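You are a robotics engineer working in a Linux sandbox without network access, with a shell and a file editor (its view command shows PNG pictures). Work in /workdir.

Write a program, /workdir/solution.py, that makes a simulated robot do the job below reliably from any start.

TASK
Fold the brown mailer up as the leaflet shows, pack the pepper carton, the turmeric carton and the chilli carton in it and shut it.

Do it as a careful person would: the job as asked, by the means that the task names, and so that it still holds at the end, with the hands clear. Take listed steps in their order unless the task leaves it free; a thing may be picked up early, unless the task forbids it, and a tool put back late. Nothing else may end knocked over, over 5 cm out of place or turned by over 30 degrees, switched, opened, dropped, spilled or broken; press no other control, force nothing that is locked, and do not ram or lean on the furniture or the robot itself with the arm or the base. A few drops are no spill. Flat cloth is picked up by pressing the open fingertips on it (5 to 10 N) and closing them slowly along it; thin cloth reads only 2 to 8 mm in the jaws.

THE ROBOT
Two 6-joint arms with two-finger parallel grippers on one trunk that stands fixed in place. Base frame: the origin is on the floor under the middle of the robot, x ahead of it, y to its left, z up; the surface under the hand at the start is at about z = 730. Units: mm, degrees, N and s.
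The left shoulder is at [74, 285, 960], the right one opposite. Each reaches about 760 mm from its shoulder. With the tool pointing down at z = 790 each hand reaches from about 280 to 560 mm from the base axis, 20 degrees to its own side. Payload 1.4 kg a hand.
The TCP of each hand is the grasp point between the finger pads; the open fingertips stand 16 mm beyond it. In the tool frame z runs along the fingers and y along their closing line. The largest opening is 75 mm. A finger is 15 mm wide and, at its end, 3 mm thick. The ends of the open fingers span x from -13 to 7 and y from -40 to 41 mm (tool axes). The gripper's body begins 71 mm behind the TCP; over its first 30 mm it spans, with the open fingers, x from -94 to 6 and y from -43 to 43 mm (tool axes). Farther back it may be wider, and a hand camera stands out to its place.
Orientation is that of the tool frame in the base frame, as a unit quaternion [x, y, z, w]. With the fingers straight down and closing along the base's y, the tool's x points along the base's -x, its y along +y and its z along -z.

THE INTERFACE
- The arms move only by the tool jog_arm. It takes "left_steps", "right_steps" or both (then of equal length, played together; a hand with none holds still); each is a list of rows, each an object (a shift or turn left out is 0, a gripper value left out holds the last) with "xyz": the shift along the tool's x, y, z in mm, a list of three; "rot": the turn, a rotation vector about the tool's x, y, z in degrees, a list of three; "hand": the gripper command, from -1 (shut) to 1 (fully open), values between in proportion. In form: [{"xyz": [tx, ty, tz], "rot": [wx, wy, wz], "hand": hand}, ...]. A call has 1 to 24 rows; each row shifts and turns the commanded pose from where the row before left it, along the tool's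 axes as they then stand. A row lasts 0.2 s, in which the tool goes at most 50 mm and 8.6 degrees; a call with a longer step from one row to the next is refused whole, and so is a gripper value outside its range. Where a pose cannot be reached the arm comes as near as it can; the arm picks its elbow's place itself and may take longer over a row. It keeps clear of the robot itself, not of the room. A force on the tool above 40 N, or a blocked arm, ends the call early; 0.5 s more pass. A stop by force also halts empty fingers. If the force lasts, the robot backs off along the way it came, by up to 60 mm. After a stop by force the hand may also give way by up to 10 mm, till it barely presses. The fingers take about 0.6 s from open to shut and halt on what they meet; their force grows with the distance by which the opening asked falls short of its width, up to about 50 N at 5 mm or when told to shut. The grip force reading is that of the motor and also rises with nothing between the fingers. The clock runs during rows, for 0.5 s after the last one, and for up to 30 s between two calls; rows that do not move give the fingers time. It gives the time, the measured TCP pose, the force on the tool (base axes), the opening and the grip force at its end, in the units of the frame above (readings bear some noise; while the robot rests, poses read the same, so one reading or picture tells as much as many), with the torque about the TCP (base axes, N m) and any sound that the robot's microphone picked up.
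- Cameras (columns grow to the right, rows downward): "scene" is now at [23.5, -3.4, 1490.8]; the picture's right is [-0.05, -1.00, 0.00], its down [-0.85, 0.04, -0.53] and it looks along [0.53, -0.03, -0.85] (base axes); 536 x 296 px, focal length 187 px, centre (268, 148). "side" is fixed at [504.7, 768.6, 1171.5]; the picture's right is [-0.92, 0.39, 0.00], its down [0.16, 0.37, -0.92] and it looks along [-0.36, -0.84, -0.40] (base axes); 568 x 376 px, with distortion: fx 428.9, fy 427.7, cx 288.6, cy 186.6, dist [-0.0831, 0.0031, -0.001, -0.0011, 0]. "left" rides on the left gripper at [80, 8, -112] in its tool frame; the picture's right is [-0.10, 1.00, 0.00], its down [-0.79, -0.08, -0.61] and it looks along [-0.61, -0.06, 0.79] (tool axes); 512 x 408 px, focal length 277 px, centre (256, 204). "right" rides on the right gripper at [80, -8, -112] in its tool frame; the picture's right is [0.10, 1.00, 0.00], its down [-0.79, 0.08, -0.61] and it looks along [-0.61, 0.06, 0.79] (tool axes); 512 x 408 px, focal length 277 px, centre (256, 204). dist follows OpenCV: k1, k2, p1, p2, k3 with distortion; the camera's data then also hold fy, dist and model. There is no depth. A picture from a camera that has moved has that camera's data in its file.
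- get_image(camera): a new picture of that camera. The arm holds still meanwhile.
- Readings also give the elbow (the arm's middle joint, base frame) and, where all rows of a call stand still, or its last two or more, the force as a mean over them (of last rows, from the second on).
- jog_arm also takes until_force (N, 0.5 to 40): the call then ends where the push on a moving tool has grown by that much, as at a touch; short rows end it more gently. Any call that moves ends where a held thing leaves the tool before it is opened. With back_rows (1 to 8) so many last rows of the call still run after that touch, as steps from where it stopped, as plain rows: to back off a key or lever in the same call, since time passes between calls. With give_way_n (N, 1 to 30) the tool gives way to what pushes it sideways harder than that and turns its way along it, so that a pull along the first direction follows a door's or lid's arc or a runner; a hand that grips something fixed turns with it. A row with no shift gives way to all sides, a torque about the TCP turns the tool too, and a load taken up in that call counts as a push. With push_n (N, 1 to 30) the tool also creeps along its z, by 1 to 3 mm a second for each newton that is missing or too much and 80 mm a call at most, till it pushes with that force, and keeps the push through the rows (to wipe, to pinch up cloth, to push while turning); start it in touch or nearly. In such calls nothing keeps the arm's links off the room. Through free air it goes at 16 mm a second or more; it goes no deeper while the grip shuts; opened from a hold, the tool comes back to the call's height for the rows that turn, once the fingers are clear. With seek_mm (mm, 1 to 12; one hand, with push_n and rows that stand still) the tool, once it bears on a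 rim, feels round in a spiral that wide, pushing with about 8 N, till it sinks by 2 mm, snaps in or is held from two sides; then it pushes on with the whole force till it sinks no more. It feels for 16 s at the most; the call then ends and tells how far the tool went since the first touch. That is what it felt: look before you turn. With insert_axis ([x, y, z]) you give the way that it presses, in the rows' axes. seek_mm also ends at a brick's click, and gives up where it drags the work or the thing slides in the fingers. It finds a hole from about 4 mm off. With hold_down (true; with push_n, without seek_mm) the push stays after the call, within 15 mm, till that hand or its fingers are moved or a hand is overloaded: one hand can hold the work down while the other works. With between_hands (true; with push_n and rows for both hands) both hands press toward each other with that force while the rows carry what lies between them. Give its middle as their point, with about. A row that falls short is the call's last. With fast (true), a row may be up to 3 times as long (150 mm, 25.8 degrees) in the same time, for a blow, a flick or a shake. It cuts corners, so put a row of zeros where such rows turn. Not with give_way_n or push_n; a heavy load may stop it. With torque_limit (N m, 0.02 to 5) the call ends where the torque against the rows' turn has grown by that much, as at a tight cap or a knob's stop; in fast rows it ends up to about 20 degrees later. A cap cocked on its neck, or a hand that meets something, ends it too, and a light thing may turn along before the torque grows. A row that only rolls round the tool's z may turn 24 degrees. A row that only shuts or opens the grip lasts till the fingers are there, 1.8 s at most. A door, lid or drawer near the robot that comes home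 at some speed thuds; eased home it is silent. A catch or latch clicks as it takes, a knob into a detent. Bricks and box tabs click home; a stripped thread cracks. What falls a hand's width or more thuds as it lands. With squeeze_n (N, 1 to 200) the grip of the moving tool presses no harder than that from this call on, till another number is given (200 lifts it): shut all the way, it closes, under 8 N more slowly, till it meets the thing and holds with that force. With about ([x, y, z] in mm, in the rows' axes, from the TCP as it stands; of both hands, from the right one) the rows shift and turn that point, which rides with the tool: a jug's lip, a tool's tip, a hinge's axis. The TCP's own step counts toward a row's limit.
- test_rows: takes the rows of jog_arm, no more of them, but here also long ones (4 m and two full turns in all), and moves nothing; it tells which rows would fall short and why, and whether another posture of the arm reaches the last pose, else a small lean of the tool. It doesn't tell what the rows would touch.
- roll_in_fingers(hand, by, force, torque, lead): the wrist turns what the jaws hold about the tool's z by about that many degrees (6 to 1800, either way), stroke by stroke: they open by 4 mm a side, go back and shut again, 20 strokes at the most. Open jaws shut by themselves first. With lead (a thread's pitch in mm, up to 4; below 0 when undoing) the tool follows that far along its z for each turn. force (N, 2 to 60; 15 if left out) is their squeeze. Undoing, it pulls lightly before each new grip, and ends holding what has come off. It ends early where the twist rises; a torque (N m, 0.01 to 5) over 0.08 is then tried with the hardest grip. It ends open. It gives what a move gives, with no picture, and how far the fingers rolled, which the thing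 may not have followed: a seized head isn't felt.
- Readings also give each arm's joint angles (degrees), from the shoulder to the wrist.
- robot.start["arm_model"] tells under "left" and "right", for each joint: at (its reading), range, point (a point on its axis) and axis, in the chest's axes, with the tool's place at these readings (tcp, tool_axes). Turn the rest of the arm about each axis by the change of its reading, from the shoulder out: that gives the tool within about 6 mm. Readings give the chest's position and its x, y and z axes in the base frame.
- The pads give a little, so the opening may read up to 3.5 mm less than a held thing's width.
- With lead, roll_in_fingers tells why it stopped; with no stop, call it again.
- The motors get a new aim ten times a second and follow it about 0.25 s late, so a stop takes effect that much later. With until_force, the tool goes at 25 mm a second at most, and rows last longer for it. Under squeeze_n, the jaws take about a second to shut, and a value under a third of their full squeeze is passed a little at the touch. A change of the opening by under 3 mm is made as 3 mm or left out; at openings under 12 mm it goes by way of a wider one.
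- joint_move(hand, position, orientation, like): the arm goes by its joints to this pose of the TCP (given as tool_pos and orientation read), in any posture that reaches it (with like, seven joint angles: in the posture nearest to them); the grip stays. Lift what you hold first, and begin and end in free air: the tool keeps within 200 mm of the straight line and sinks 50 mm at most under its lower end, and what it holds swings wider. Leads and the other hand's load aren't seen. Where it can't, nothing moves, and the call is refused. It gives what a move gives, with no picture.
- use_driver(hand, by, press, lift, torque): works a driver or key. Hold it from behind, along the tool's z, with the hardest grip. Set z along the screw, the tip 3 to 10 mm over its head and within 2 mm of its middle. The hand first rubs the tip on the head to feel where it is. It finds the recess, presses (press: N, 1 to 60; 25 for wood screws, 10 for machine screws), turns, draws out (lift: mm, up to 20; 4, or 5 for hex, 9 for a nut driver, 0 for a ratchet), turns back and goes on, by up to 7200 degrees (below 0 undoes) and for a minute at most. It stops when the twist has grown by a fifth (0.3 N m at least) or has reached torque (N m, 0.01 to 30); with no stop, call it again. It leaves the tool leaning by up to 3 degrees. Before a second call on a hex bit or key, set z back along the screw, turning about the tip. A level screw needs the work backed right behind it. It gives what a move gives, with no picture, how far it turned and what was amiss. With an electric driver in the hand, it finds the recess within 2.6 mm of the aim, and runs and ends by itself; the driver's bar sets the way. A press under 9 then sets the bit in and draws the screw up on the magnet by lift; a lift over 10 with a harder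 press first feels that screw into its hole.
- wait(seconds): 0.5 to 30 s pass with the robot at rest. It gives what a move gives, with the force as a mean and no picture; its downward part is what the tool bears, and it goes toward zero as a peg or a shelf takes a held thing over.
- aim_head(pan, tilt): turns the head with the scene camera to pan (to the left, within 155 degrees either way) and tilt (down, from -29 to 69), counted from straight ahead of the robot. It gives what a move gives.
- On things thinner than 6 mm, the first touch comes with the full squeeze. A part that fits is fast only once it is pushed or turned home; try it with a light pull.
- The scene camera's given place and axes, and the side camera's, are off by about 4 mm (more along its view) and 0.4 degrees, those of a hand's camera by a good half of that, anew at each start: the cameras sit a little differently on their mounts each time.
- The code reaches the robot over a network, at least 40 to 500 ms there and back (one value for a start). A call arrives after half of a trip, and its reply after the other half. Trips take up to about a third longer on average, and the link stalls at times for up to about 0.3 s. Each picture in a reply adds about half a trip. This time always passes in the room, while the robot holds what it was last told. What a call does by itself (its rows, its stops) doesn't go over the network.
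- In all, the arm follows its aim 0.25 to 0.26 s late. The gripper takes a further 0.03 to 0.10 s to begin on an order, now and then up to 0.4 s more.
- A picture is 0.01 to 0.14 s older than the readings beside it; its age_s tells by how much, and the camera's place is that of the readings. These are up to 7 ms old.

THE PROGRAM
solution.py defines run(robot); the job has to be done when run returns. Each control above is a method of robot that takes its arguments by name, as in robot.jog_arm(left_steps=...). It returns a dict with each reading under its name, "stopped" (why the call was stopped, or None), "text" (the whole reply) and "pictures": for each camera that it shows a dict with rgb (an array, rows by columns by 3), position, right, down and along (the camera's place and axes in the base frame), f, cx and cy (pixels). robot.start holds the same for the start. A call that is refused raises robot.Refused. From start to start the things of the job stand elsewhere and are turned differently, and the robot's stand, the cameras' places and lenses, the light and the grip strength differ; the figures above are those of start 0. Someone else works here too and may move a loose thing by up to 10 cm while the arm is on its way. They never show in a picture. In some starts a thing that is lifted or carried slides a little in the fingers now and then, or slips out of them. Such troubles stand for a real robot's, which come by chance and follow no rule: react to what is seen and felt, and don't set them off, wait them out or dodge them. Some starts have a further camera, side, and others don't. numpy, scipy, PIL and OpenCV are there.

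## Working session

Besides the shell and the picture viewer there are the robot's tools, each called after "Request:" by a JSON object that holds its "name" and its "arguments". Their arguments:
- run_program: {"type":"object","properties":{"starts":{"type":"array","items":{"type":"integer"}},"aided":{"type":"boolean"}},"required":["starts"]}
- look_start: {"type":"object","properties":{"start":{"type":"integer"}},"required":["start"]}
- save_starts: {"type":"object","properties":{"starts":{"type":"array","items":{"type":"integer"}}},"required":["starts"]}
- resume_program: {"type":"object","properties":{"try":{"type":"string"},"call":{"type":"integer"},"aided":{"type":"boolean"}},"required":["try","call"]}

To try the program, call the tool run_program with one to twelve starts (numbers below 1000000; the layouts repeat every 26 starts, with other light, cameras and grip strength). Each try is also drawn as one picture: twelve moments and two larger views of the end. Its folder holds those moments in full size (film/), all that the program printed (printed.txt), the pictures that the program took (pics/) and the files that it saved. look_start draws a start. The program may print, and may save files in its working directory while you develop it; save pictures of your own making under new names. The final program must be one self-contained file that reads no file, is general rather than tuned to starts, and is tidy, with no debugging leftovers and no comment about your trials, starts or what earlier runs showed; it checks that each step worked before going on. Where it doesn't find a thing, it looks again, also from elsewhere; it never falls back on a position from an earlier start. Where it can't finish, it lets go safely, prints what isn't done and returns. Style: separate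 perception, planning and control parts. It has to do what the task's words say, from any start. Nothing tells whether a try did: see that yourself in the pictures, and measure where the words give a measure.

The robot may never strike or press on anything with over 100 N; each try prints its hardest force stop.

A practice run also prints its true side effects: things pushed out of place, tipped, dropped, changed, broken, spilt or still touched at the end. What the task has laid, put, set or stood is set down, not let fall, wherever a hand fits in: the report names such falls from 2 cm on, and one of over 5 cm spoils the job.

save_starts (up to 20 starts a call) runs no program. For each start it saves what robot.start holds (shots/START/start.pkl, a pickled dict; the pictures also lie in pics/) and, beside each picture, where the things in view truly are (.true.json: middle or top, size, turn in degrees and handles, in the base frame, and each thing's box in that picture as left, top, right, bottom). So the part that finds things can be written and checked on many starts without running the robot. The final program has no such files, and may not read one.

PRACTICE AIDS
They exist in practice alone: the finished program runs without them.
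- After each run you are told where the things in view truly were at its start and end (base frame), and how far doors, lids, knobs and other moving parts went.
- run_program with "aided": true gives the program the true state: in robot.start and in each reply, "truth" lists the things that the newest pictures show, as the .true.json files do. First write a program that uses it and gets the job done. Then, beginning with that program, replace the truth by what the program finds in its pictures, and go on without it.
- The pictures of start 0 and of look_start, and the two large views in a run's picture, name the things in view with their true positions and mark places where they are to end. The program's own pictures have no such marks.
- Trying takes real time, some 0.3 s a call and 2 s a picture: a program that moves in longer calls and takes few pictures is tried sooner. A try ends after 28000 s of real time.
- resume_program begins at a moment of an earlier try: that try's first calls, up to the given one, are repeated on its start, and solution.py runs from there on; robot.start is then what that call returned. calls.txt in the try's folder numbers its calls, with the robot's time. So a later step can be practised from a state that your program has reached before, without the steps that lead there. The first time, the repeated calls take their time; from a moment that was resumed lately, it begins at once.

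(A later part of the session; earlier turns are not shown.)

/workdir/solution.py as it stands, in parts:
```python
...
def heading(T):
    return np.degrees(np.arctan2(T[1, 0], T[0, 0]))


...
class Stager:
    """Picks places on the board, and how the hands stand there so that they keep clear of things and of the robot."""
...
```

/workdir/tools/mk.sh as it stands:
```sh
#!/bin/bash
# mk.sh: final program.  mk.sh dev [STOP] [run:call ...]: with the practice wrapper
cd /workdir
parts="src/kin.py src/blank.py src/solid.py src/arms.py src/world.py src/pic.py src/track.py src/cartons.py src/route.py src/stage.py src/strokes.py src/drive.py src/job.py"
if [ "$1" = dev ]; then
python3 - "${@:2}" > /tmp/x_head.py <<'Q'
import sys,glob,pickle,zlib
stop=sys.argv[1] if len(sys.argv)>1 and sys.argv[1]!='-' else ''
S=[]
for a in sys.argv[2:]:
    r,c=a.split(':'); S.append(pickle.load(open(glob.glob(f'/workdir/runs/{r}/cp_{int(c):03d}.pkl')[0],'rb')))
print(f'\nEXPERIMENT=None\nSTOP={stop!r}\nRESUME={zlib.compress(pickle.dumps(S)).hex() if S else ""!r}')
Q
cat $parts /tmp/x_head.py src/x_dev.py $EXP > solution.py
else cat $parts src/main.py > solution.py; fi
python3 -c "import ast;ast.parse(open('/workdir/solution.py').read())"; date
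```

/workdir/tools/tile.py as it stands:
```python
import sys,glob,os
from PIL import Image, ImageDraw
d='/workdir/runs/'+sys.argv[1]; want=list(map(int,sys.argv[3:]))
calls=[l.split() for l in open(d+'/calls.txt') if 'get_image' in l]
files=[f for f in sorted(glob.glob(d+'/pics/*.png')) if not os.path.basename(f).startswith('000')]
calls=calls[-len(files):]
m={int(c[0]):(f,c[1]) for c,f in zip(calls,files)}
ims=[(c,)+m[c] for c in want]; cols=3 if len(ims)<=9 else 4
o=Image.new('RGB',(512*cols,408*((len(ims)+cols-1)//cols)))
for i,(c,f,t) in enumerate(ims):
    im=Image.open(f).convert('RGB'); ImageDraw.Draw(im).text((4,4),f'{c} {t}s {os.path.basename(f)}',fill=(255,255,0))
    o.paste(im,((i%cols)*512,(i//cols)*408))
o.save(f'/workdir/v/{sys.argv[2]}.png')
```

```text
truly, at the end (base frame, mm): brown mailer middle [393.0, 2.0, 741.0], turned -93.0 degrees; pepper carton middle [392.0, 40.0, 750.0], turned -97.0 degrees; brown mailer inside top [397.0, 1.0, 742.0], turned -93.0 degrees; turmeric carton middle [399.0, -1.0, 750.0], turned 83.0 degrees; chilli carton middle [398.0, -41.0, 750.0], turned -97.0 degrees; brown mailer right wall top middle [390.0, -82.0, 793.0], turned to 87.1 degrees (shut 90.0, open 0.0); brown mailer left wall top middle [397.0, 85.0, 793.0], turned to 89.5 degrees (shut 90.0, open 0.0); brown mailer right front ear middle [363.0, -81.0, 766.0], turned to 89.4 degrees (shut 90.0, open 0.0); brown mailer left front ear middle [371.0, 86.0, 766.0], turned to 89.4 degrees (shut 90.0, open 0.0); brown mailer right lid wing middle [390.0, -71.0, 772.0], turned to 103.3 degrees (shut 90.0, open 0.0); brown mailer left lid wing middle [397.0, 78.0, 772.0], turned to 94.1 degrees (shut 90.0, open 0.0); brown mailer right inner wall middle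 [390.0, -79.0, 768.0], turned to 92.1 degrees (shut 90.0, open 0.0); brown mailer right outer wall middle [389.0, -84.0, 767.0], turned to 89.5 degrees (shut 90.0, open 0.0); brown mailer left inner wall middle [397.0, 82.0, 768.0], turned to 89.7 degrees (shut 90.0, open 0.0); brown mailer left outer wall middle [398.0, 88.0, 767.0], turned to 89.5 degrees (shut 90.0, open 0.0); brown mailer lid middle [393.0, 2.0, 791.0], turned to 91.2 degrees (shut 90.0, open 0.0)
truly, parts that move: brown mailer front wall turns from 90 (shut) to 0 (open) degrees: 0 at the start, 0 to 145.2 on the way, 89 at the end; brown mailer left front ear turns from 90 (shut) to 0 (open) degrees: -0 at the start, -4.3 to 172 on the way, 89.4 at the end; brown mailer right front ear turns from 90 (shut) to 0 (open) degrees: -0 at the start, -13 to 172 on the way, 89.4 at the end; brown mailer left inner wall turns from 90 (shut) to 0 (open) degrees: -0 at the start, -0 to 110 on the way, 89.7 at the end; brown mailer left wall top turns from 90 (shut) to 0 (open) degrees: -0 at the start, -0.9 to 100.7 on the way, 89.5 at the end; brown mailer left outer wall turns from 90 (shut) to 0 (open) degrees: 0 at the start, -0.2 to 90.5 on the way, 89.5 at the end; brown mailer right outer wall turns from 90 (shut) to 0 (open) degrees: 0 at the start, 0 to 90.5 on the way, 89.5 at the end; brown mailer right wall top turns from 90 (shut) to 0 (open) degrees: -0 at the start, -0 to 99.4 on the way, 87.1 at the end

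start 1019: the program ran to its end; ended at 586 s after 331 calls; force stops 0; side effects: none; picture: runs/066_start1019/film.png
truly, at the start (base frame, mm): brown mailer middle [441.0, 36.0, 741.0], turned -25.0 degrees; pepper carton middle [313.0, 301.0, 748.0], turned -17.0 degrees; brown mailer inside top [442.0, 40.0, 742.0], turned -25.0 degrees; turmeric carton middle [615.0, -208.0, 748.0], turned -98.0 degrees; chilli carton middle [750.0, -226.0, 748.0], turned 1.0 degrees; brown mailer left inner wall middle [288.0, 107.0, 741.0], turned to -0.0 degrees (shut 90.0, open 0.0); brown mailer left wall top middle [313.0, 96.0, 741.0], turned to -0.0 degrees (shut 90.0, open 0.0); brown mailer left outer wall middle [339.0, 84.0, 741.0], turned to 0.0 degrees (shut 90.0, open 0.0); brown mailer left back ear middle [377.0, 143.0, 741.0], turned to 0.0 degrees (shut 90.0, open 0.0); brown mailer left front ear middle [317.0, 16.0, 741.0], turned to -0.0 degrees (shut 90.0, open 0.0); brown mailer left lid wing middle [414.0, 207.0, 741.0], turned to 0.0 degrees (shut 90.0, open 0.0); brown mailer back wall middle [471.0, 101.0, 741.0], turned to -0.0 degrees (shut 90.0, open 0.0); brown mailer lid middle [501.0, 165.0, 741.0], turned to -0.0 degrees (shut 90.0, open 0.0); brown mailer front wall middle [410.0, -29.0, 741.0], turned to 0.0 degrees (shut 90.0, open 0.0); sample parcel work board middle [520.0, 53.0, 735.0], turned -45.0 degrees; brown mailer tuck flap middle [530.0, 227.0, 741.0], turned to -0.0 degrees (shut 90.0, open 0.0)
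truly, at the end (base frame, mm): brown mailer middle [401.0, 46.0, 741.0], turned -93.0 degrees; pepper carton middle [415.0, 90.0, 750.0], turned -98.0 degrees; brown mailer inside top [405.0, 45.0, 742.0], turned -93.0 degrees; turmeric carton middle [411.0, 50.0, 750.0], turned -98.0 degrees; chilli carton middle [410.0, 9.0, 750.0], turned -98.0 degrees; brown mailer right wall top middle [396.0, -38.0, 793.0], turned to 89.0 degrees (shut 90.0, open 0.0); brown mailer left wall top middle [406.0, 129.0, 793.0], turned to 89.8 degrees (shut 90.0, open 0.0); brown mailer right front ear middle [370.0, -36.0, 766.0], turned to 89.4 degrees (shut 90.0, open 0.0); brown mailer left front ear middle [379.0, 131.0, 766.0], turned to 89.4 degrees (shut 90.0, open 0.0); brown mailer right lid wing middle [397.0, -27.0, 772.0], turned to 103.3 degrees (shut 90.0, open 0.0); brown mailer left lid wing middle [405.0, 122.0, 772.0], turned to 92.2 degrees (shut 90.0, open 0.0); brown mailer right inner wall middle [397.0, -35.0, 768.0], turned to 90.2 degrees (shut 90.0, open 0.0); brown mailer right outer wall middle [396.0, -40.0, 767.0], turned to 89.5 degrees (shut 90.0, open 0.0); brown mailer left inner wall middle [406.0, 126.0, 768.0], turned to 89.4 degrees (shut 90.0, open 0.0); brown mailer left outer wall middle [406.0, 132.0, 767.0], turned to 89.5 degrees (shut 90.0, open 0.0); brown mailer lid middle [401.0, 46.0, 791.0], turned to 91.2 degrees (shut 90.0, open 0.0)
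truly, parts that move: brown mailer left inner wall turns from 90 (shut) to 0 (open) degrees: -0 at the start, -0 to 108.8 on the way, 89.4 at the end; brown mailer left wall top turns from 90 (shut) to 0 (open) degrees: -0 at the start, -0.9 to 100.7 on the way, 89.8 at the end; brown mailer left outer wall turns from 90 (shut) to 0 (open) degrees: 0 at the start, -0.2 to 90.5 on the way, 89.5 at the end; brown mailer left back ear turns from 90 (shut) to 0 (open) degrees: 0 at the start, -41.3 to 172 on the way, 89.4 at the end; brown mailer left front ear turns from 90 (shut) to 0 (open) degrees: -0 at the start, -1.6 to 172 on the way, 89.4 at the end; brown mailer left lid wing turns from 90 (shut) to 0 (open) degrees: 0 at the start, -9.2 to 172 on the way, 92.2 at the end; brown mailer back wall turns from 90 (shut) to 0 (open) degrees: -0 at the start, -0.1 to 156.4 on the way, 91.5 at the end; brown mailer lid turns from 90 (shut) to 0 (open) degrees: -0 at the start, -18.2 to 91.2 on the way, 91.2 at the end

start 1020: the program ran to its end; ended at 691 s after 353 calls; force stops 0; side effects: none; picture: runs/066_start1020/film.png
truly, at the start (base frame, mm): brown mailer middle [472.0, 5.0, 741.0], turned -45.0 degrees; pepper carton middle [269.0, 75.0, 748.0], turned -117.0 degrees; brown mailer inside top [474.0, 8.0, 742.0], turned -45.0 degrees; turmeric carton middle [670.0, -270.0, 748.0], turned 139.0 degrees; chilli carton middle [755.0, -199.0, 748.0], turned -151.0 degrees; brown mailer right front ear middle [495.0, -118.0, 741.0], turned to -0.0 degrees (shut 90.0, open 0.0); brown mailer front wall middle [421.0, -46.0, 741.0], turned to 0.0 degrees (shut 90.0, open 0.0); brown mailer left inner wall middle [353.0, 124.0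, 741.0], turned to -0.0 degrees (shut 90.0, open 0.0); brown mailer left front ear middle [349.0, 28.0, 741.0], turned to -0.0 degrees (shut 90.0, open 0.0); brown mailer left wall top middle [372.0, 104.0, 741.0], turned to -0.0 degrees (shut 90.0, open 0.0); brown mailer left outer wall middle [392.0, 84.0, 741.0], turned to 0.0 degrees (shut 90.0, open 0.0); brown mailer right outer wall middle [551.0, -74.0, 741.0], turned to 0.0 degrees (shut 90.0, open 0.0); brown mailer right wall top middle [571.0, -94.0, 741.0], turned to -0.0 degrees (shut 90.0, open 0.0); brown mailer right inner wall middle [590.0, -114.0, 741.0], turned to -0.0 degrees (shut 90.0, open 0.0); brown mailer left back ear middle [448.0, 127.0, 741.0], turned to 0.0 degrees (shut 90.0, open 0.0); brown mailer right back ear middle [594.0, -18.0, 741.0], turned to 0.0 degrees (shut 90.0, open 0.0)
truly, at the end (base frame, mm): brown mailer middle [400.0, 46.0, 741.0], turned -91.0 degrees; pepper carton middle [400.0, 89.0, 750.0], turned -95.0 degrees; brown mailer inside top [404.0, 46.0, 742.0], turned -91.0 degrees; turmeric carton middle [406.0, 48.0, 750.0], turned 85.0 degrees; chilli carton middle [411.0, 7.0, 750.0], turned 85.0 degrees; brown mailer right wall top middle [399.0, -38.0, 793.0], turned to 85.7 degrees (shut 90.0, open 0.0); brown mailer left wall top middle [402.0, 130.0, 793.0], turned to 90.0 degrees (shut 90.0, open 0.0); brown mailer right front ear middle [372.0, -37.0, 766.0], turned to 89.4 degrees (shut 90.0, open 0.0); brown mailer right lid wing middle [399.0, -27.0, 772.0], turned to 103.3 degrees (shut 90.0, open 0.0); brown mailer right inner wall middle [399.0, -35.0, 768.0], turned to 93.5 degrees (shut 90.0, open 0.0); brown mailer left front ear middle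 [375.0, 130.0, 766.0], turned to 89.4 degrees (shut 90.0, open 0.0); brown mailer right outer wall middle [399.0, -40.0, 767.0], turned to 89.5 degrees (shut 90.0, open 0.0); brown mailer left lid wing middle [401.0, 122.0, 772.0], turned to 93.2 degrees (shut 90.0, open 0.0); brown mailer left outer wall middle [402.0, 132.0, 767.0], turned to 89.5 degrees (shut 90.0, open 0.0); brown mailer left inner wall middle [402.0, 127.0, 768.0], turned to 89.2 degrees (shut 90.0, open 0.0); brown mailer lid middle [400.0, 46.0, 791.0], turned to 91.2 degrees (shut 90.0, open 0.0)
truly, parts that move: brown mailer right front ear turns from 90 (shut) to 0 (open) degrees: -0 at the start, -9.5 to 172 on the way, 89.4 at the end; brown mailer front wall turns from 90 (shut) to 0 (open) degrees: 0 at the start, 0 to 143.3 on the way, 89 at the end; brown mailer left inner wall turns from 90 (shut) to 0 (open) degrees: -0 at the start, -0 to 110.7 on the way, 89.2 at the end; brown mailer left front ear turns from 90 (shut) to 0 (open) degrees: -0 at the start, -0.2 to 172 on the way, 89.4 at the end; brown mailer left wall top turns from 90 (shut) to 0 (open) degrees: -0 at the start, -1 to 100.5 on the way, 90 at the end; brown mailer left outer wall turns from 90 (shut) to 0 (open) degrees: 0 at the start, -0.2 to 90.5 on the way, 89.5 at the end; brown mailer right outer wall turns from 90 (shut) to 0 (open) degrees: 0 at the start, 0 to 90.5 on the way, 89.5 at the end; brown mailer right wall top turns from 90 (shut) to 0 (open) degrees: -0 at the start, -0 to 94 on the way, 85.7 at the end

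start 1021: the program ran to its end; ended at 632 s after 347 calls; force stops 0; side effects: none; picture: runs/066_start1021/film.png
truly, at the start (base frame, mm): brown mailer middle [401.0, -66.0, 741.0], turned -45.0 degrees; pepper carton middle [216.0, 95.0, 748.0], turned 106.0 degrees; brown mailer inside top [404.0, -63.0, 742.0], turned -45.0 degrees; turmeric carton middle [538.0, -317.0, 748.0], turned 133.0 degrees; chilli carton middle [593.0, -133.0, 748.0], turned 123.0 degrees; brown mailer left inner wall middle [282.0, 53.0, 741.0], turned to -0.0 degrees (shut 90.0, open 0.0); brown mailer left wall top middle [302.0, 33.0, 741.0], turned to -0.0 degrees (shut 90.0, open 0.0); brown mailer left outer wall middle [322.0, 13.0, 741.0], turned to 0.0 degrees (shut 90.0, open 0.0); brown mailer left front ear middle [278.0, -43.0, 741.0], turned to -0.0 degrees (shut 90.0, open 0.0); brown mailer left back ear middle [378.0, 57.0, 741.0], turned to 0.0 degrees (shut 90.0, open 0.0); brown mailer front wall middle [350.0, -116.0, 741.0], turned to 0.0 degrees (shut 90.0, open 0.0); brown mailer left lid wing middle [434.0, 104.0, 741.0], turned to 0.0 degrees (shut 90.0, open 0.0); brown mailer back wall middle [452.0, -15.0, 741.0], turned to -0.0 degrees (shut 90.0, open 0.0); sample parcel work board middle [449.0, -18.0, 735.0], turned -45.0 degrees; brown mailer right front ear middle [424.0, -188.0, 741.0], turned to -0.0 degrees (shut 90.0, open 0.0); brown mailer lid middle [502.0, 35.0, 741.0], turned to -0.0 degrees (shut 90.0, open 0.0)
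truly, at the end (base frame, mm): brown mailer middle [375.0, -23.0, 741.0], turned -91.0 degrees; pepper carton middle [387.0, 18.0, 750.0], turned 86.0 degrees; brown mailer inside top [379.0, -23.0, 742.0], turned -91.0 degrees; turmeric carton middle [387.0, -22.0, 750.0], turned 86.0 degrees; chilli carton middle [383.0, -62.0, 750.0], turned 84.0 degrees; brown mailer right wall top middle [373.0, -106.0, 793.0], turned to 91.1 degrees (shut 90.0, open 0.0); brown mailer left wall top middle [377.0, 61.0, 793.0], turned to 90.7 degrees (shut 90.0, open 0.0); brown mailer right front ear middle [346.0, -105.0, 766.0], turned to 89.4 degrees (shut 90.0, open 0.0); brown mailer right lid wing middle [373.0, -96.0, 772.0], turned to 103.3 degrees (shut 90.0, open 0.0); brown mailer left front ear middle [350.0, 62.0, 766.0], turned to 89.4 degrees (shut 90.0, open 0.0); brown mailer left lid wing middle [377.0, 54.0, 772.0], turned to 91.8 degrees (shut 90.0, open 0.0); brown mailer right inner wall middle [373.0, -103.0, 768.0], turned to 88.1 degrees (shut 90.0, open 0.0); brown mailer right outer wall middle [373.0, -109.0, 767.0], turned to 89.5 degrees (shut 90.0, open 0.0); brown mailer left outer wall middle [377.0, 63.0, 767.0], turned to 89.5 degrees (shut 90.0, open 0.0); brown mailer left inner wall middle [377.0, 58.0, 768.0], turned to 88.5 degrees (shut 90.0, open 0.0); brown mailer lid middle [375.0, -23.0, 791.0], turned to 91.2 degrees (shut 90.0, open 0.0)
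truly, parts that move: brown mailer left inner wall turns from 90 (shut) to 0 (open) degrees: -0 at the start, -0 to 109.9 on the way, 88.5 at the end; brown mailer left wall top turns from 90 (shut) to 0 (open) degrees: -0 at the start, -0.9 to 100.6 on the way, 90.7 at the end; brown mailer left outer wall turns from 90 (shut) to 0 (open) degrees: 0 at the start, -0.1 to 90.5 on the way, 89.5 at the end; brown mailer left front ear turns from 90 (shut) to 0 (open) degrees: -0 at the start, -4.9 to 171.6 on the way, 89.4 at the end; brown mailer left back ear turns from 90 (shut) to 0 (open) degrees: 0 at the start, -32.9 to 172 on the way, 89.4 at the end; brown mailer front wall turns from 90 (shut) to 0 (open) degrees: 0 at the start, 0 to 146.4 on the way, 89 at the end; brown mailer left lid wing turns from 90 (shut) to 0 (open) degrees: 0 at the start, -2.8 to 172 on the way, 91.8 at the end; brown mailer back wall turns from 90 (shut) to 0 (open) degrees: -0 at the start, -0 to 154.3 on the way, 91.5 at the end

start 1022: the program ran to its end; ended at 660 s after 329 calls; force stops 0; side effects: none; picture: runs/066_start1022/film.png
truly, at the start (base frame, mm): brown mailer middle [472.0, 5.0, 741.0], turned -45.0 degrees; pepper carton middle [339.0, 243.0, 748.0], turned -136.0 degrees; brown mailer inside top [474.0, 8.0, 742.0], turned -45.0 degrees; turmeric carton middle [742.0, -218.0, 748.0], turned 161.0 degrees; chilli carton middle [639.0, -236.0, 748.0], turned 69.0 degrees; brown mailer left inner wall middle [353.0, 124.0, 741.0], turned to -0.0 degrees (shut 90.0, open 0.0); brown mailer left wall top middle [372.0, 104.0, 741.0], turned to -0.0 degrees (shut 90.0, open 0.0); brown mailer left front ear middle [349.0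, 28.0, 741.0], turned to -0.0 degrees (shut 90.0, open 0.0); brown mailer left outer wall middle [392.0, 84.0, 741.0], turned to 0.0 degrees (shut 90.0, open 0.0); brown mailer left back ear middle [448.0, 127.0, 741.0], turned to 0.0 degrees (shut 90.0, open 0.0); brown mailer front wall middle [421.0, -46.0, 741.0], turned to 0.0 degrees (shut 90.0, open 0.0); brown mailer right front ear middle [495.0, -118.0, 741.0], turned to -0.0 degrees (shut 90.0, open 0.0); brown mailer back wall middle [523.0, 56.0, 741.0], turned to -0.0 degrees (shut 90.0, open 0.0); brown mailer left lid wing middle [505.0, 175.0, 741.0], turned to 0.0 degrees (shut 90.0, open 0.0); sample parcel work board middle [520.0, 53.0, 735.0], turned -45.0 degrees; brown mailer right outer wall middle [551.0, -74.0, 741.0], turned to 0.0 degrees (shut 90.0, open 0.0)
truly, at the end (base frame, mm): brown mailer middle [396.0, 51.0, 741.0], turned -91.0 degrees; pepper carton middle [404.0, 90.0, 750.0], turned -94.0 degrees; brown mailer inside top [400.0, 51.0, 742.0], turned -91.0 degrees; turmeric carton middle [405.0, 52.0, 750.0], turned 86.0 degrees; chilli carton middle [405.0, 12.0, 750.0], turned 87.0 degrees; brown mailer right wall top middle [394.0, -33.0, 793.0], turned to 88.1 degrees (shut 90.0, open 0.0); brown mailer left wall top middle [398.0, 134.0, 793.0], turned to 90.1 degrees (shut 90.0, open 0.0); brown mailer right front ear middle [367.0, -32.0, 766.0], turned to 89.4 degrees (shut 90.0, open 0.0); brown mailer right lid wing middle [394.0, -23.0, 772.0], turned to 103.3 degrees (shut 90.0, open 0.0); brown mailer left front ear middle [371.0, 135.0, 766.0], turned to 89.4 degrees (shut 90.0, open 0.0); brown mailer left lid wing middle [397.0, 127.0, 772.0], turned to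 93.5 degrees (shut 90.0, open 0.0); brown mailer right inner wall middle [394.0, -30.0, 768.0], turned to 91.1 degrees (shut 90.0, open 0.0); brown mailer right outer wall middle [394.0, -35.0, 767.0], turned to 89.5 degrees (shut 90.0, open 0.0); brown mailer left inner wall middle [398.0, 131.0, 768.0], turned to 89.1 degrees (shut 90.0, open 0.0); brown mailer left outer wall middle [398.0, 137.0, 767.0], turned to 89.5 degrees (shut 90.0, open 0.0); brown mailer lid middle [396.0, 51.0, 791.0], turned to 91.2 degrees (shut 90.0, open 0.0)
truly, parts that move: brown mailer left inner wall turns from 90 (shut) to 0 (open) degrees: -0 at the start, -0 to 108.9 on the way, 89.1 at the end; brown mailer left wall top turns from 90 (shut) to 0 (open) degrees: -0 at the start, -0.9 to 100.7 on the way, 90.1 at the end; brown mailer left front ear turns from 90 (shut) to 0 (open) degrees: -0 at the start, -5 to 172 on the way, 89.4 at the end; brown mailer left outer wall turns from 90 (shut) to 0 (open) degrees: 0 at the start, -0.1 to 90.5 on the way, 89.5 at the end; brown mailer left back ear turns from 90 (shut) to 0 (open) degrees: 0 at the start, -37.1 to 172 on the way, 89.4 at the end; brown mailer front wall turns from 90 (shut) to 0 (open) degrees: 0 at the start, 0 to 146.6 on the way, 89 at the end; brown mailer right front ear turns from 90 (shut) to 0 (open) degrees: -0 at the start, -16 to 172 on the way, 89.4 at the end; brown mailer back wall turns from 90 (shut) to 0 (open) degrees: -0 at the start, -0 to 155.4 on the way, 91.5 at the end

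start 1023: the program ran to its end; ended at 621 s after 316 calls; force stops 0; side effects: none; picture: runs/066_start1023/film.png
truly, at the start (base frame, mm): brown mailer middle [472.0, 5.0, 741.0], turned -45.0 degrees; pepper carton middle [313.0, 271.0, 748.0], turned -69.0 degrees; brown mailer inside top [474.0, 8.0, 742.0], turned -45.0 degrees; turmeric carton middle [637.0, -268.0, 748.0], turned -89.0 degrees; chilli carton middle [715.0, -231.0, 748.0], turned 35.0 degrees; brown mailer left inner wall middle [353.0, 124.0, 741.0], turned to -0.0 degrees (shut 90.0, open 0.0); brown mailer left wall top middle [372.0, 104.0, 741.0], turned to -0.0 degrees (shut 90.0, open 0.0); brown mailer left outer wall middle [392.0, 84.0, 741.0], turned to 0.0 degrees (shut 90.0, open 0.0); brown mailer left front ear middle [349.0, 28.0, 741.0], turned to -0.0 degrees (shut 90.0, open 0.0); brown mailer front wall middle [421.0, -46.0, 741.0], turned to 0.0 degrees (shut 90.0, open 0.0); brown mailer left back ear middle [448.0, 127.0, 741.0], turned to 0.0 degrees (shut 90.0, open 0.0); brown mailer right front ear middle [495.0, -118.0, 741.0], turned to -0.0 degrees (shut 90.0, open 0.0); brown mailer left lid wing middle [505.0, 175.0, 741.0], turned to 0.0 degrees (shut 90.0, open 0.0); brown mailer back wall middle [523.0, 56.0, 741.0], turned to -0.0 degrees (shut 90.0, open 0.0); brown mailer right outer wall middle [551.0, -74.0, 741.0], turned to 0.0 degrees (shut 90.0, open 0.0); sample parcel work board middle [520.0, 53.0, 735.0], turned -45.0 degrees
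truly, at the end (base frame, mm): brown mailer middle [401.0, 48.0, 741.0], turned -93.0 degrees; pepper carton middle [412.0, 93.0, 750.0], turned -96.0 degrees; brown mailer inside top [405.0, 48.0, 742.0], turned -93.0 degrees; turmeric carton middle [409.0, 52.0, 750.0], turned -96.0 degrees; chilli carton middle [407.0, 12.0, 750.0], turned -96.0 degrees; brown mailer right wall top middle [397.0, -36.0, 793.0], turned to 89.3 degrees (shut 90.0, open 0.0); brown mailer left wall top middle [405.0, 132.0, 793.0], turned to 90.3 degrees (shut 90.0, open 0.0); brown mailer right front ear middle [370.0, -34.0, 766.0], turned to 89.4 degrees (shut 90.0, open 0.0); brown mailer left front ear middle [379.0, 133.0, 766.0], turned to 89.4 degrees (shut 90.0, open 0.0); brown mailer right lid wing middle [397.0, -25.0, 772.0], turned to 103.3 degrees (shut 90.0, open 0.0); brown mailer left lid wing middle [405.0, 125.0, 772.0], turned to 92.5 degrees (shut 90.0, open 0.0); brown mailer right inner wall middle [397.0, -33.0, 768.0], turned to 89.9 degrees (shut 90.0, open 0.0); brown mailer right outer wall middle [396.0, -38.0, 767.0], turned to 89.5 degrees (shut 90.0, open 0.0); brown mailer left inner wall middle [405.0, 129.0, 768.0], turned to 88.9 degrees (shut 90.0, open 0.0); brown mailer left outer wall middle [406.0, 134.0, 767.0], turned to 89.5 degrees (shut 90.0, open 0.0); brown mailer lid middle [401.0, 48.0, 791.0], turned to 91.2 degrees (shut 90.0, open 0.0)
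truly, parts that move: brown mailer left inner wall turns from 90 (shut) to 0 (open) degrees: -0 at the start, -0 to 109.9 on the way, 88.9 at the end; brown mailer left wall top turns from 90 (shut) to 0 (open) degrees: -0 at the start, -0.9 to 100.5 on the way, 90.3 at the end; brown mailer left outer wall turns from 90 (shut) to 0 (open) degrees: 0 at the start, -0.1 to 90.5 on the way, 89.5 at the end; brown mailer left front ear turns from 90 (shut) to 0 (open) degrees: -0 at the start, -0.2 to 172 on the way, 89.4 at the end; brown mailer front wall turns from 90 (shut) to 0 (open) degrees: 0 at the start, 0 to 143.7 on the way, 89 at the end; brown mailer left back ear turns from 90 (shut) to 0 (open) degrees: 0 at the start, -39.6 to 172 on the way, 89.4 at the end; brown mailer right front ear turns from 90 (shut) to 0 (open) degrees: -0 at the start, -10.2 to 172 on the way, 89.4 at the end; brown mailer left lid wing turns from 90 (shut) to 0 (open) degrees: 0 at the start, -1.1 to 172 on the way, 92.5 at the end

start 1024: the program ran to its end; ended at 2477 s after 1534 calls; force stops 0; side effects: none; picture: runs/066_start1024/film.png
truly, at the start (base frame, mm): brown mailer middle [400.0, 29.0, 741.0], turned -171.0 degrees; pepper carton middle [184.0, 120.0, 748.0], turned -130.0 degrees; brown mailer inside top [400.0, 25.0, 742.0], turned -171.0 degrees; turmeric carton middle [544.0, -255.0, 748.0], turned 122.0 degrees; chilli carton middle [629.0, -329.0, 748.0], turned 107.0 degrees; brown mailer right front ear middle [287.0, 83.0, 741.0], turned to -0.0 degrees (shut 90.0, open 0.0); brown mailer right outer wall middle [289.0, 12.0, 741.0], turned to 0.0 degrees (shut 90.0, open 0.0); brown mailer right wall top middle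 [261.0, 8.0, 741.0], turned to -0.0 degrees (shut 90.0, open 0.0); brown mailer right inner wall middle [234.0, 4.0, 741.0], turned to -0.0 degrees (shut 90.0, open 0.0); brown mailer front wall middle [389.0, 100.0, 741.0], turned to 0.0 degrees (shut 90.0, open 0.0); brown mailer right back ear middle [308.0, -56.0, 741.0], turned to 0.0 degrees (shut 90.0, open 0.0); brown mailer back wall middle [410.0, -42.0, 741.0], turned to -0.0 degrees (shut 90.0, open 0.0); brown mailer right lid wing middle [326.0, -128.0, 741.0], turned to 0.0 degrees (shut 90.0, open 0.0); sample parcel work board middle [449.0, -18.0, 735.0], turned -45.0 degrees; brown mailer left front ear middle [491.0, 114.0, 741.0], turned to -0.0 degrees (shut 90.0, open 0.0); brown mailer lid middle [421.0, -112.0, 741.0], turned to -0.0 degrees (shut 90.0, open 0.0)
truly, at the end (base frame, mm): brown mailer middle [383.0, -27.0, 741.0], turned -88.0 degrees; pepper carton middle [199.0, 139.0, 760.0], turned -130.0 degrees; brown mailer inside top [387.0, -26.0, 742.0], turned -88.0 degrees; turmeric carton middle [650.0, -281.0, 748.0], turned 106.0 degrees; chilli carton middle [629.0, -329.0, 748.0], turned 106.0 degrees; brown mailer left lid wing middle [429.0, 72.0, 839.0], turned to -0.9 degrees (shut 90.0, open 0.0); brown mailer right lid wing middle [433.0, -121.0, 839.0], turned to 12.3 degrees (shut 90.0, open 0.0); brown mailer tuck flap middle [438.0, -24.0, 905.0], turned to 0.1 degrees (shut 90.0, open 0.0); brown mailer left wall top middle [379.0, 57.0, 793.0], turned to 88.6 degrees (shut 90.0, open 0.0); brown mailer right wall top middle [387.0, -110.0, 793.0], turned to 94.4 degrees (shut 90.0, open 0.0); brown mailer lid middle [433.0, -24.0, 838.0], turned to -3.6 degrees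 (shut 90.0, open 0.0); brown mailer right front ear middle [360.0, -111.0, 765.0], turned to 89.4 degrees (shut 90.0, open 0.0); brown mailer left front ear middle [353.0, 56.0, 765.0], turned to 89.4 degrees (shut 90.0, open 0.0); brown mailer left outer wall middle [379.0, 59.0, 767.0], turned to 89.5 degrees (shut 90.0, open 0.0); brown mailer left inner wall middle [380.0, 54.0, 768.0], turned to 90.6 degrees (shut 90.0, open 0.0); brown mailer right outer wall middle [387.0, -113.0, 767.0], turned to 89.5 degrees (shut 90.0, open 0.0)
truly, parts that move: brown mailer right front ear turns from 90 (shut) to 0 (open) degrees: -0 at the start, -20.2 to 172 on the way, 89.4 at the end; brown mailer right outer wall turns from 90 (shut) to 0 (open) degrees: 0 at the start, -0.1 to 90.5 on the way, 89.5 at the end; brown mailer right wall top turns from 90 (shut) to 0 (open) degrees: -0 at the start, -0 to 100.1 on the way, 94.4 at the end; brown mailer right inner wall turns from 90 (shut) to 0 (open) degrees: -0 at the start, -0 to 115.3 on the way, 84.8 at the end; brown mailer front wall turns from 90 (shut) to 0 (open) degrees: 0 at the start, 0 to 148.2 on the way, 89.4 at the end; brown mailer right back ear turns from 90 (shut) to 0 (open) degrees: 0 at the start, -44.8 to 170.9 on the way, 89.4 at the end; brown mailer back wall turns from 90 (shut) to 0 (open) degrees: -0 at the start, -0.1 to 157.2 on the way, 89.2 at the end; brown mailer right lid wing turns from 90 (shut) to 0 (open) degrees: 0 at the start, 0 to 23.1 on the way, 12.3 at the end
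While packing the pepper carton: the pepper carton cannot be taken.
While packing the pepper carton: the pepper carton cannot be taken.
While packing the pepper carton: the pepper carton cannot be taken.
While packing the pepper carton: the pepper carton cannot be taken.
While packing the pepper carton: the pepper carton cannot be taken.
Stopped: packing the pepper carton did not work.
Not done: packing the pepper carton, packing the turmeric carton, packing the chilli carton, pushing the cartons together, shutting the lid.
```

```bash
cd /workdir && sed -n 1,70p runs/066_start1024/calls.txt | tr '\n' ';'; for r in runs/066_*; do echo $r $(cat $r/printed.txt | wc -l); done; grep get_image runs/066_start1024/calls.txt | head -12
```

```text
1 3.4 s jog_arm;2 4.8 s aim_head;3 5.0 s get_image;4 6.4 s get_image;5 7.0 s get_image;6 11.0 s jog_arm;7 11.2 s get_image;8 11.5 s get_image;9 14.5 s jog_arm;10 14.7 s get_image;11 15.0 s get_image;12 20.2 s jog_arm;13 20.4 s get_image;14 22.3 s jog_arm;15 23.9 s jog_arm;16 25.1 s jog_arm;17 27.4 s jog_arm;18 29.2 s jog_arm;19 29.4 s get_image;20 32.7 s jog_arm;21 34.6 s jog_arm;22 38.1 s jog_arm;23 39.3 s jog_arm;24 40.4 s jog_arm;25 41.4 s jog_arm;26 42.7 s jog_arm;27 45.0 s jog_arm;28 45.2 s get_image;29 45.5 s get_image;30 48.1 s jog_arm;31 50.0 s jog_arm;32 53.4 s jog_arm;33 54.5 s jog_arm;34 55.6 s jog_arm;35 56.9 s jog_arm;36 58.6 s jog_arm;37 58.8 s get_image;38 59.1 s get_image;39 61.6 s jog_arm;40 63.5 s jog_arm;41 66.8 s jog_arm;42 67.9 s jog_arm;43 69.0 s jog_arm;44 70.3 s jog_arm;45 72.0 s jog_arm;46 72.2 s get_image;47 72.5 s get_image;48 75.5 s jog_arm;49 75.7 s get_image;50 76.0 s get_image;51 80.0 s jog_arm;52 80.2 s get_image;53 80.5 s get_image;54 82.7 s jog_arm;55 83.0 s get_image;56 83.3 s get_image;57 86.0 s jog_arm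;58 86.2 s get_image;59 86.5 s get_image;60 90.1 s jog_arm;61 90.3 s get_image;62 90.6 s get_image;63 95.6 s jog_arm;64 95.8 s get_image;65 96.1 s get_image;66 101.0 s jog_arm;67 102.7 s jog_arm;68 106.2 s jog_arm;69 109.1 s jog_arm;70 110.8 s jog_arm;runs/066_start1013 0
runs/066_start1014 0
runs/066_start1015 0
runs/066_start1016 0
runs/066_start1017 0
runs/066_start1018 0
runs/066_start1019 0
runs/066_start1020 0
runs/066_start1021 0
runs/066_start1022 0
runs/066_start1023 0
runs/066_start1024 7
3 5.0 s get_image
4 6.4 s get_image
5 7.0 s get_image
7 11.2 s get_image
8 11.5 s get_image
10 14.7 s get_image
11 15.0 s get_image
13 20.4 s get_image
19 29.4 s get_image
28 45.2 s get_image
29 45.5 s get_image
37 58.8 s get_image
```

View /workdir/runs/066_start1024/film.png

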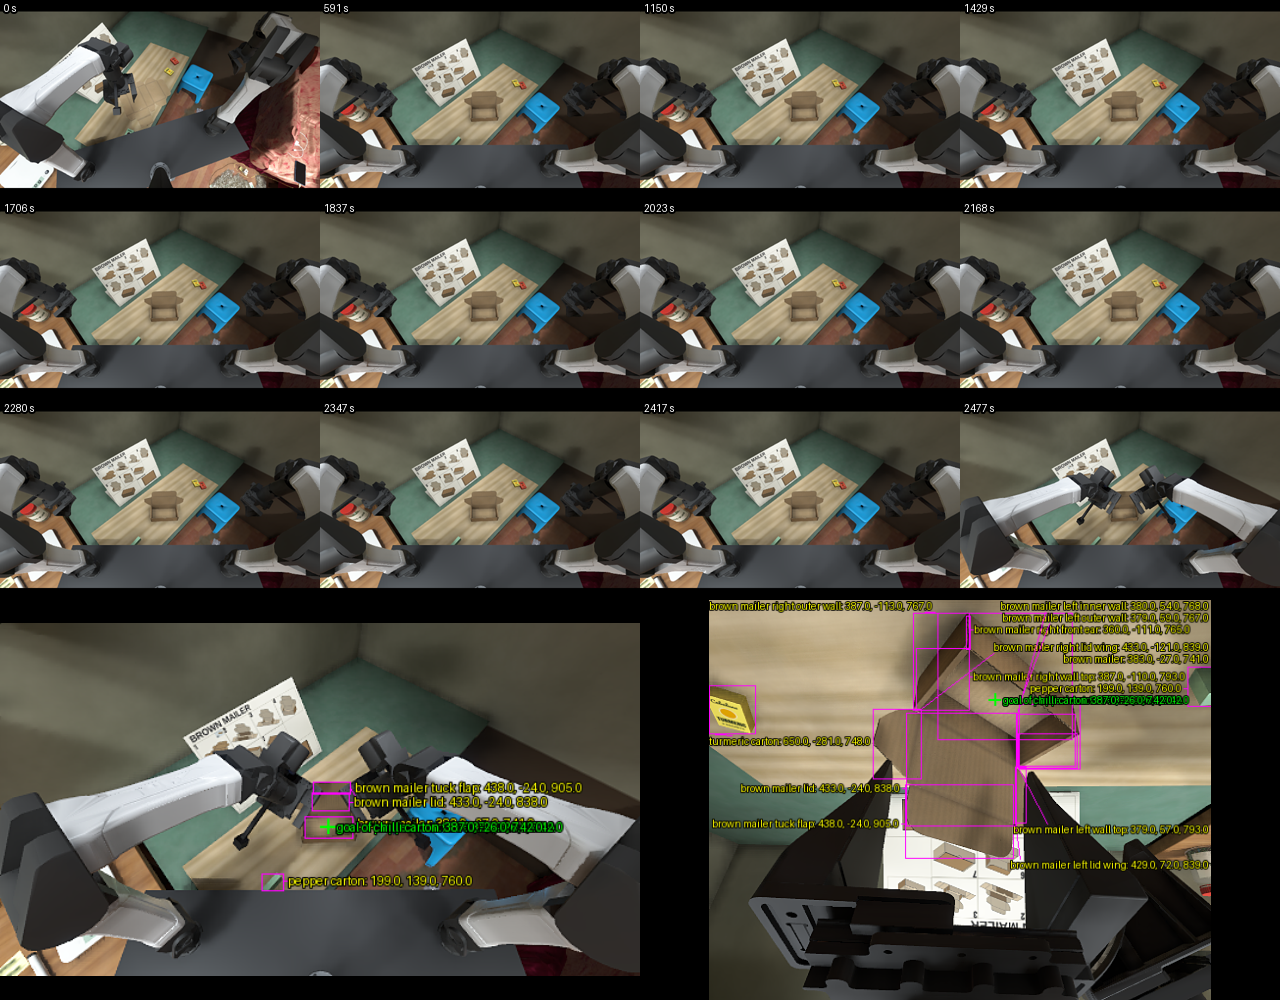

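```bash
cd /workdir && awk '$2>340 && $2<520' runs/066_start1024/calls.txt | sed 's/ s / /; s/jog_arm/J/; s/get_image/IMG/' | tr '\n' ';'; ls runs/066_start1024/pics | wc -l;  grep -c get_image runs/066_start1024/calls.txt; ls runs/066_start1024/pics/*.png | sed -n '1,8p;$p'
```

```text
175 343.1 J;176 346.1 J;177 346.9 J;178 347.8 J;179 349.5 J;180 349.7 IMG;181 351.9 J;182 352.1 IMG;183 356.4 J;184 359.7 J;185 363.3 J;186 365.8 J;187 367.7 J;188 369.8 J;189 371.7 J;190 373.0 J;191 374.1 J;192 375.9 J;193 377.7 J;194 380.3 J;195 380.5 IMG;196 380.8 IMG;197 385.9 J;198 393.6 J;199 393.7 IMG;200 396.3 J;201 396.5 IMG;202 410.7 J;203 412.4 J;204 413.7 J;205 415.8 J;206 417.7 J;207 417.9 IMG;208 421.1 J;209 421.3 IMG;210 423.6 J;211 423.8 IMG;212 427.8 J;213 429.0 aim_head;214 429.2 IMG;215 430.3 IMG;216 430.6 IMG;217 433.7 J;218 438.1 J;219 438.3 IMG;220 440.9 J;221 441.1 IMG;222 443.0 J;223 443.2 IMG;224 445.9 J;225 446.1 IMG;226 450.0 J;227 451.2 aim_head;228 451.4 IMG;229 452.5 IMG;230 452.8 IMG;231 457.9 J;232 459.6 J;233 460.9 J;234 463.0 J;235 464.9 J;236 465.1 IMG;237 467.5 J;238 467.7 IMG;239 470.0 J;240 470.2 IMG;241 474.0 J;242 475.2 aim_head;243 475.4 IMG;244 476.5 IMG;245 476.8 IMG;246 480.1 J;247 484.0 J;248 484.2 IMG;249 487.3 J;250 487.6 IMG;251 489.1 J;252 489.3 IMG;253 492.0 J;254 492.1 IMG;255 496.0 J;256 497.2 aim_head;257 497.4 IMG;258 498.7 IMG;259 499.0 IMG;260 504.1 J;261 505.7 J;262 507.0 J;263 509.1 J;264 511.0 J;265 511.2 IMG;266 513.7 J;267 513.9 IMG;268 516.3 J;269 516.5 IMG;1320
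656
runs/066_start1024/pics/000_left.png
runs/066_start1024/pics/000_right.png
runs/066_start1024/pics/000_scene.png
runs/066_start1024/pics/000_side.png
runs/066_start1024/pics/003_scene.png
runs/066_start1024/pics/004_right.png
runs/066_start1024/pics/005_left.png
runs/066_start1024/pics/008_right.png
runs/066_start1024/pics/999_left.png
```

```bash
cd /workdir && sed -i 's/sorted(glob.glob(d+.\/pics\/\*.png.))/sorted(glob.glob(d+"\/pics\/*.png"),key=lambda f:int(os.path.basename(f).split("_")[0]))/' tools/tile.py && python3 tools/tile.py 066_start1024 a 196 199 201 207 209 211 214 219 221; cat > /tmp/exp.py <<'E'

_pull = Stager.carton_pull
def _pull2(self, side, name, goal):
    r = _pull(self, side, name, goal)
    a = self.arms[side]
    print('PULL', side, name, self.world.cartons[name][:2,3], round(heading(self.world.cartons[name])), 'goal', goal, 'first', r[0].point, 'last', r[1].point, 'z-axis', (100*r[0].R[:,2]).round(), (100*r[1].R[:,2]).round(), 'x', (100*r[0].R[:,0]).round(), 'open', r[0].opening, r[0].force)
    return r
Stager.carton_pull = _pull2
E
EXP=/tmp/exp.py tools/mk.sh dev "turmeric" >/dev/null; START=10 python3 tools/mock.py 2>&1 | tail -12; cp old/solution_066.py solution.py
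```

```text
######## start 10
PULL 1 turmeric [ 544. -255.] 122 goal [ 620. -260.] first [ 493.3 -251.7  746. ] last [ 598.  -258.6  746. ] z-axis [   0.    0. -100.] [ 34.  -2. -94.] x [-100.    7.    0.] open 28.0 [0. 0. 0.]
PULL 1 turmeric [ 544. -255.] 122 goal [ 620. -260.] first [ 493.3 -251.7  746. ] last [ 598.  -258.6  746. ] z-axis [   0.    0. -100.] [ 34.  -2. -94.] x [-100.    7.    0.] open 28.0 [0. 0. 0.]
 212s work/fold_ear.1    !!lm=2j3
 261s work/fold_ear.1    !!rm=2j3
 265s go_to_view/reach    !!rm=3j3
PULL -1 pepper [184. 120.] -130 goal [350. 170.] first [190.  121.8 757. ] last [276.1 147.8 757. ] z-axis [-42. -33. -85.] [   0.    0. -100.] x [-85. -20.  50.] open 0.0 [ -0.  -0. -15.]
PULL -1 pepper [184. 120.] -130 goal [350. 170.] first [190.  121.8 757. ] last [276.1 147.8 757. ] z-axis [-42. -33. -85.] [   0.    0. -100.] x [-85. -20.  50.] open 0.0 [ -0.  -0. -15.]
PULL -1 pepper [270.2 146. ] -130 goal [350. 170.] first [224.5 132.2 746. ] last [328.9 163.7 746. ] z-axis [-33. -10. -94.] [   0.    0. -100.] x [-90. -27.  34.] open 28.0 [0. 0. 0.]
PULL -1 pepper [270.2 146. ] -130 goal [350. 170.] first [224.5 132.2 746. ] last [328.9 163.7 746. ] z-axis [-33. -10. -94.] [   0.    0. -100.] x [-90. -27.  34.] open 28.0 [0. 0. 0.]
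stopped 414.09999999999053
cpu 18
```

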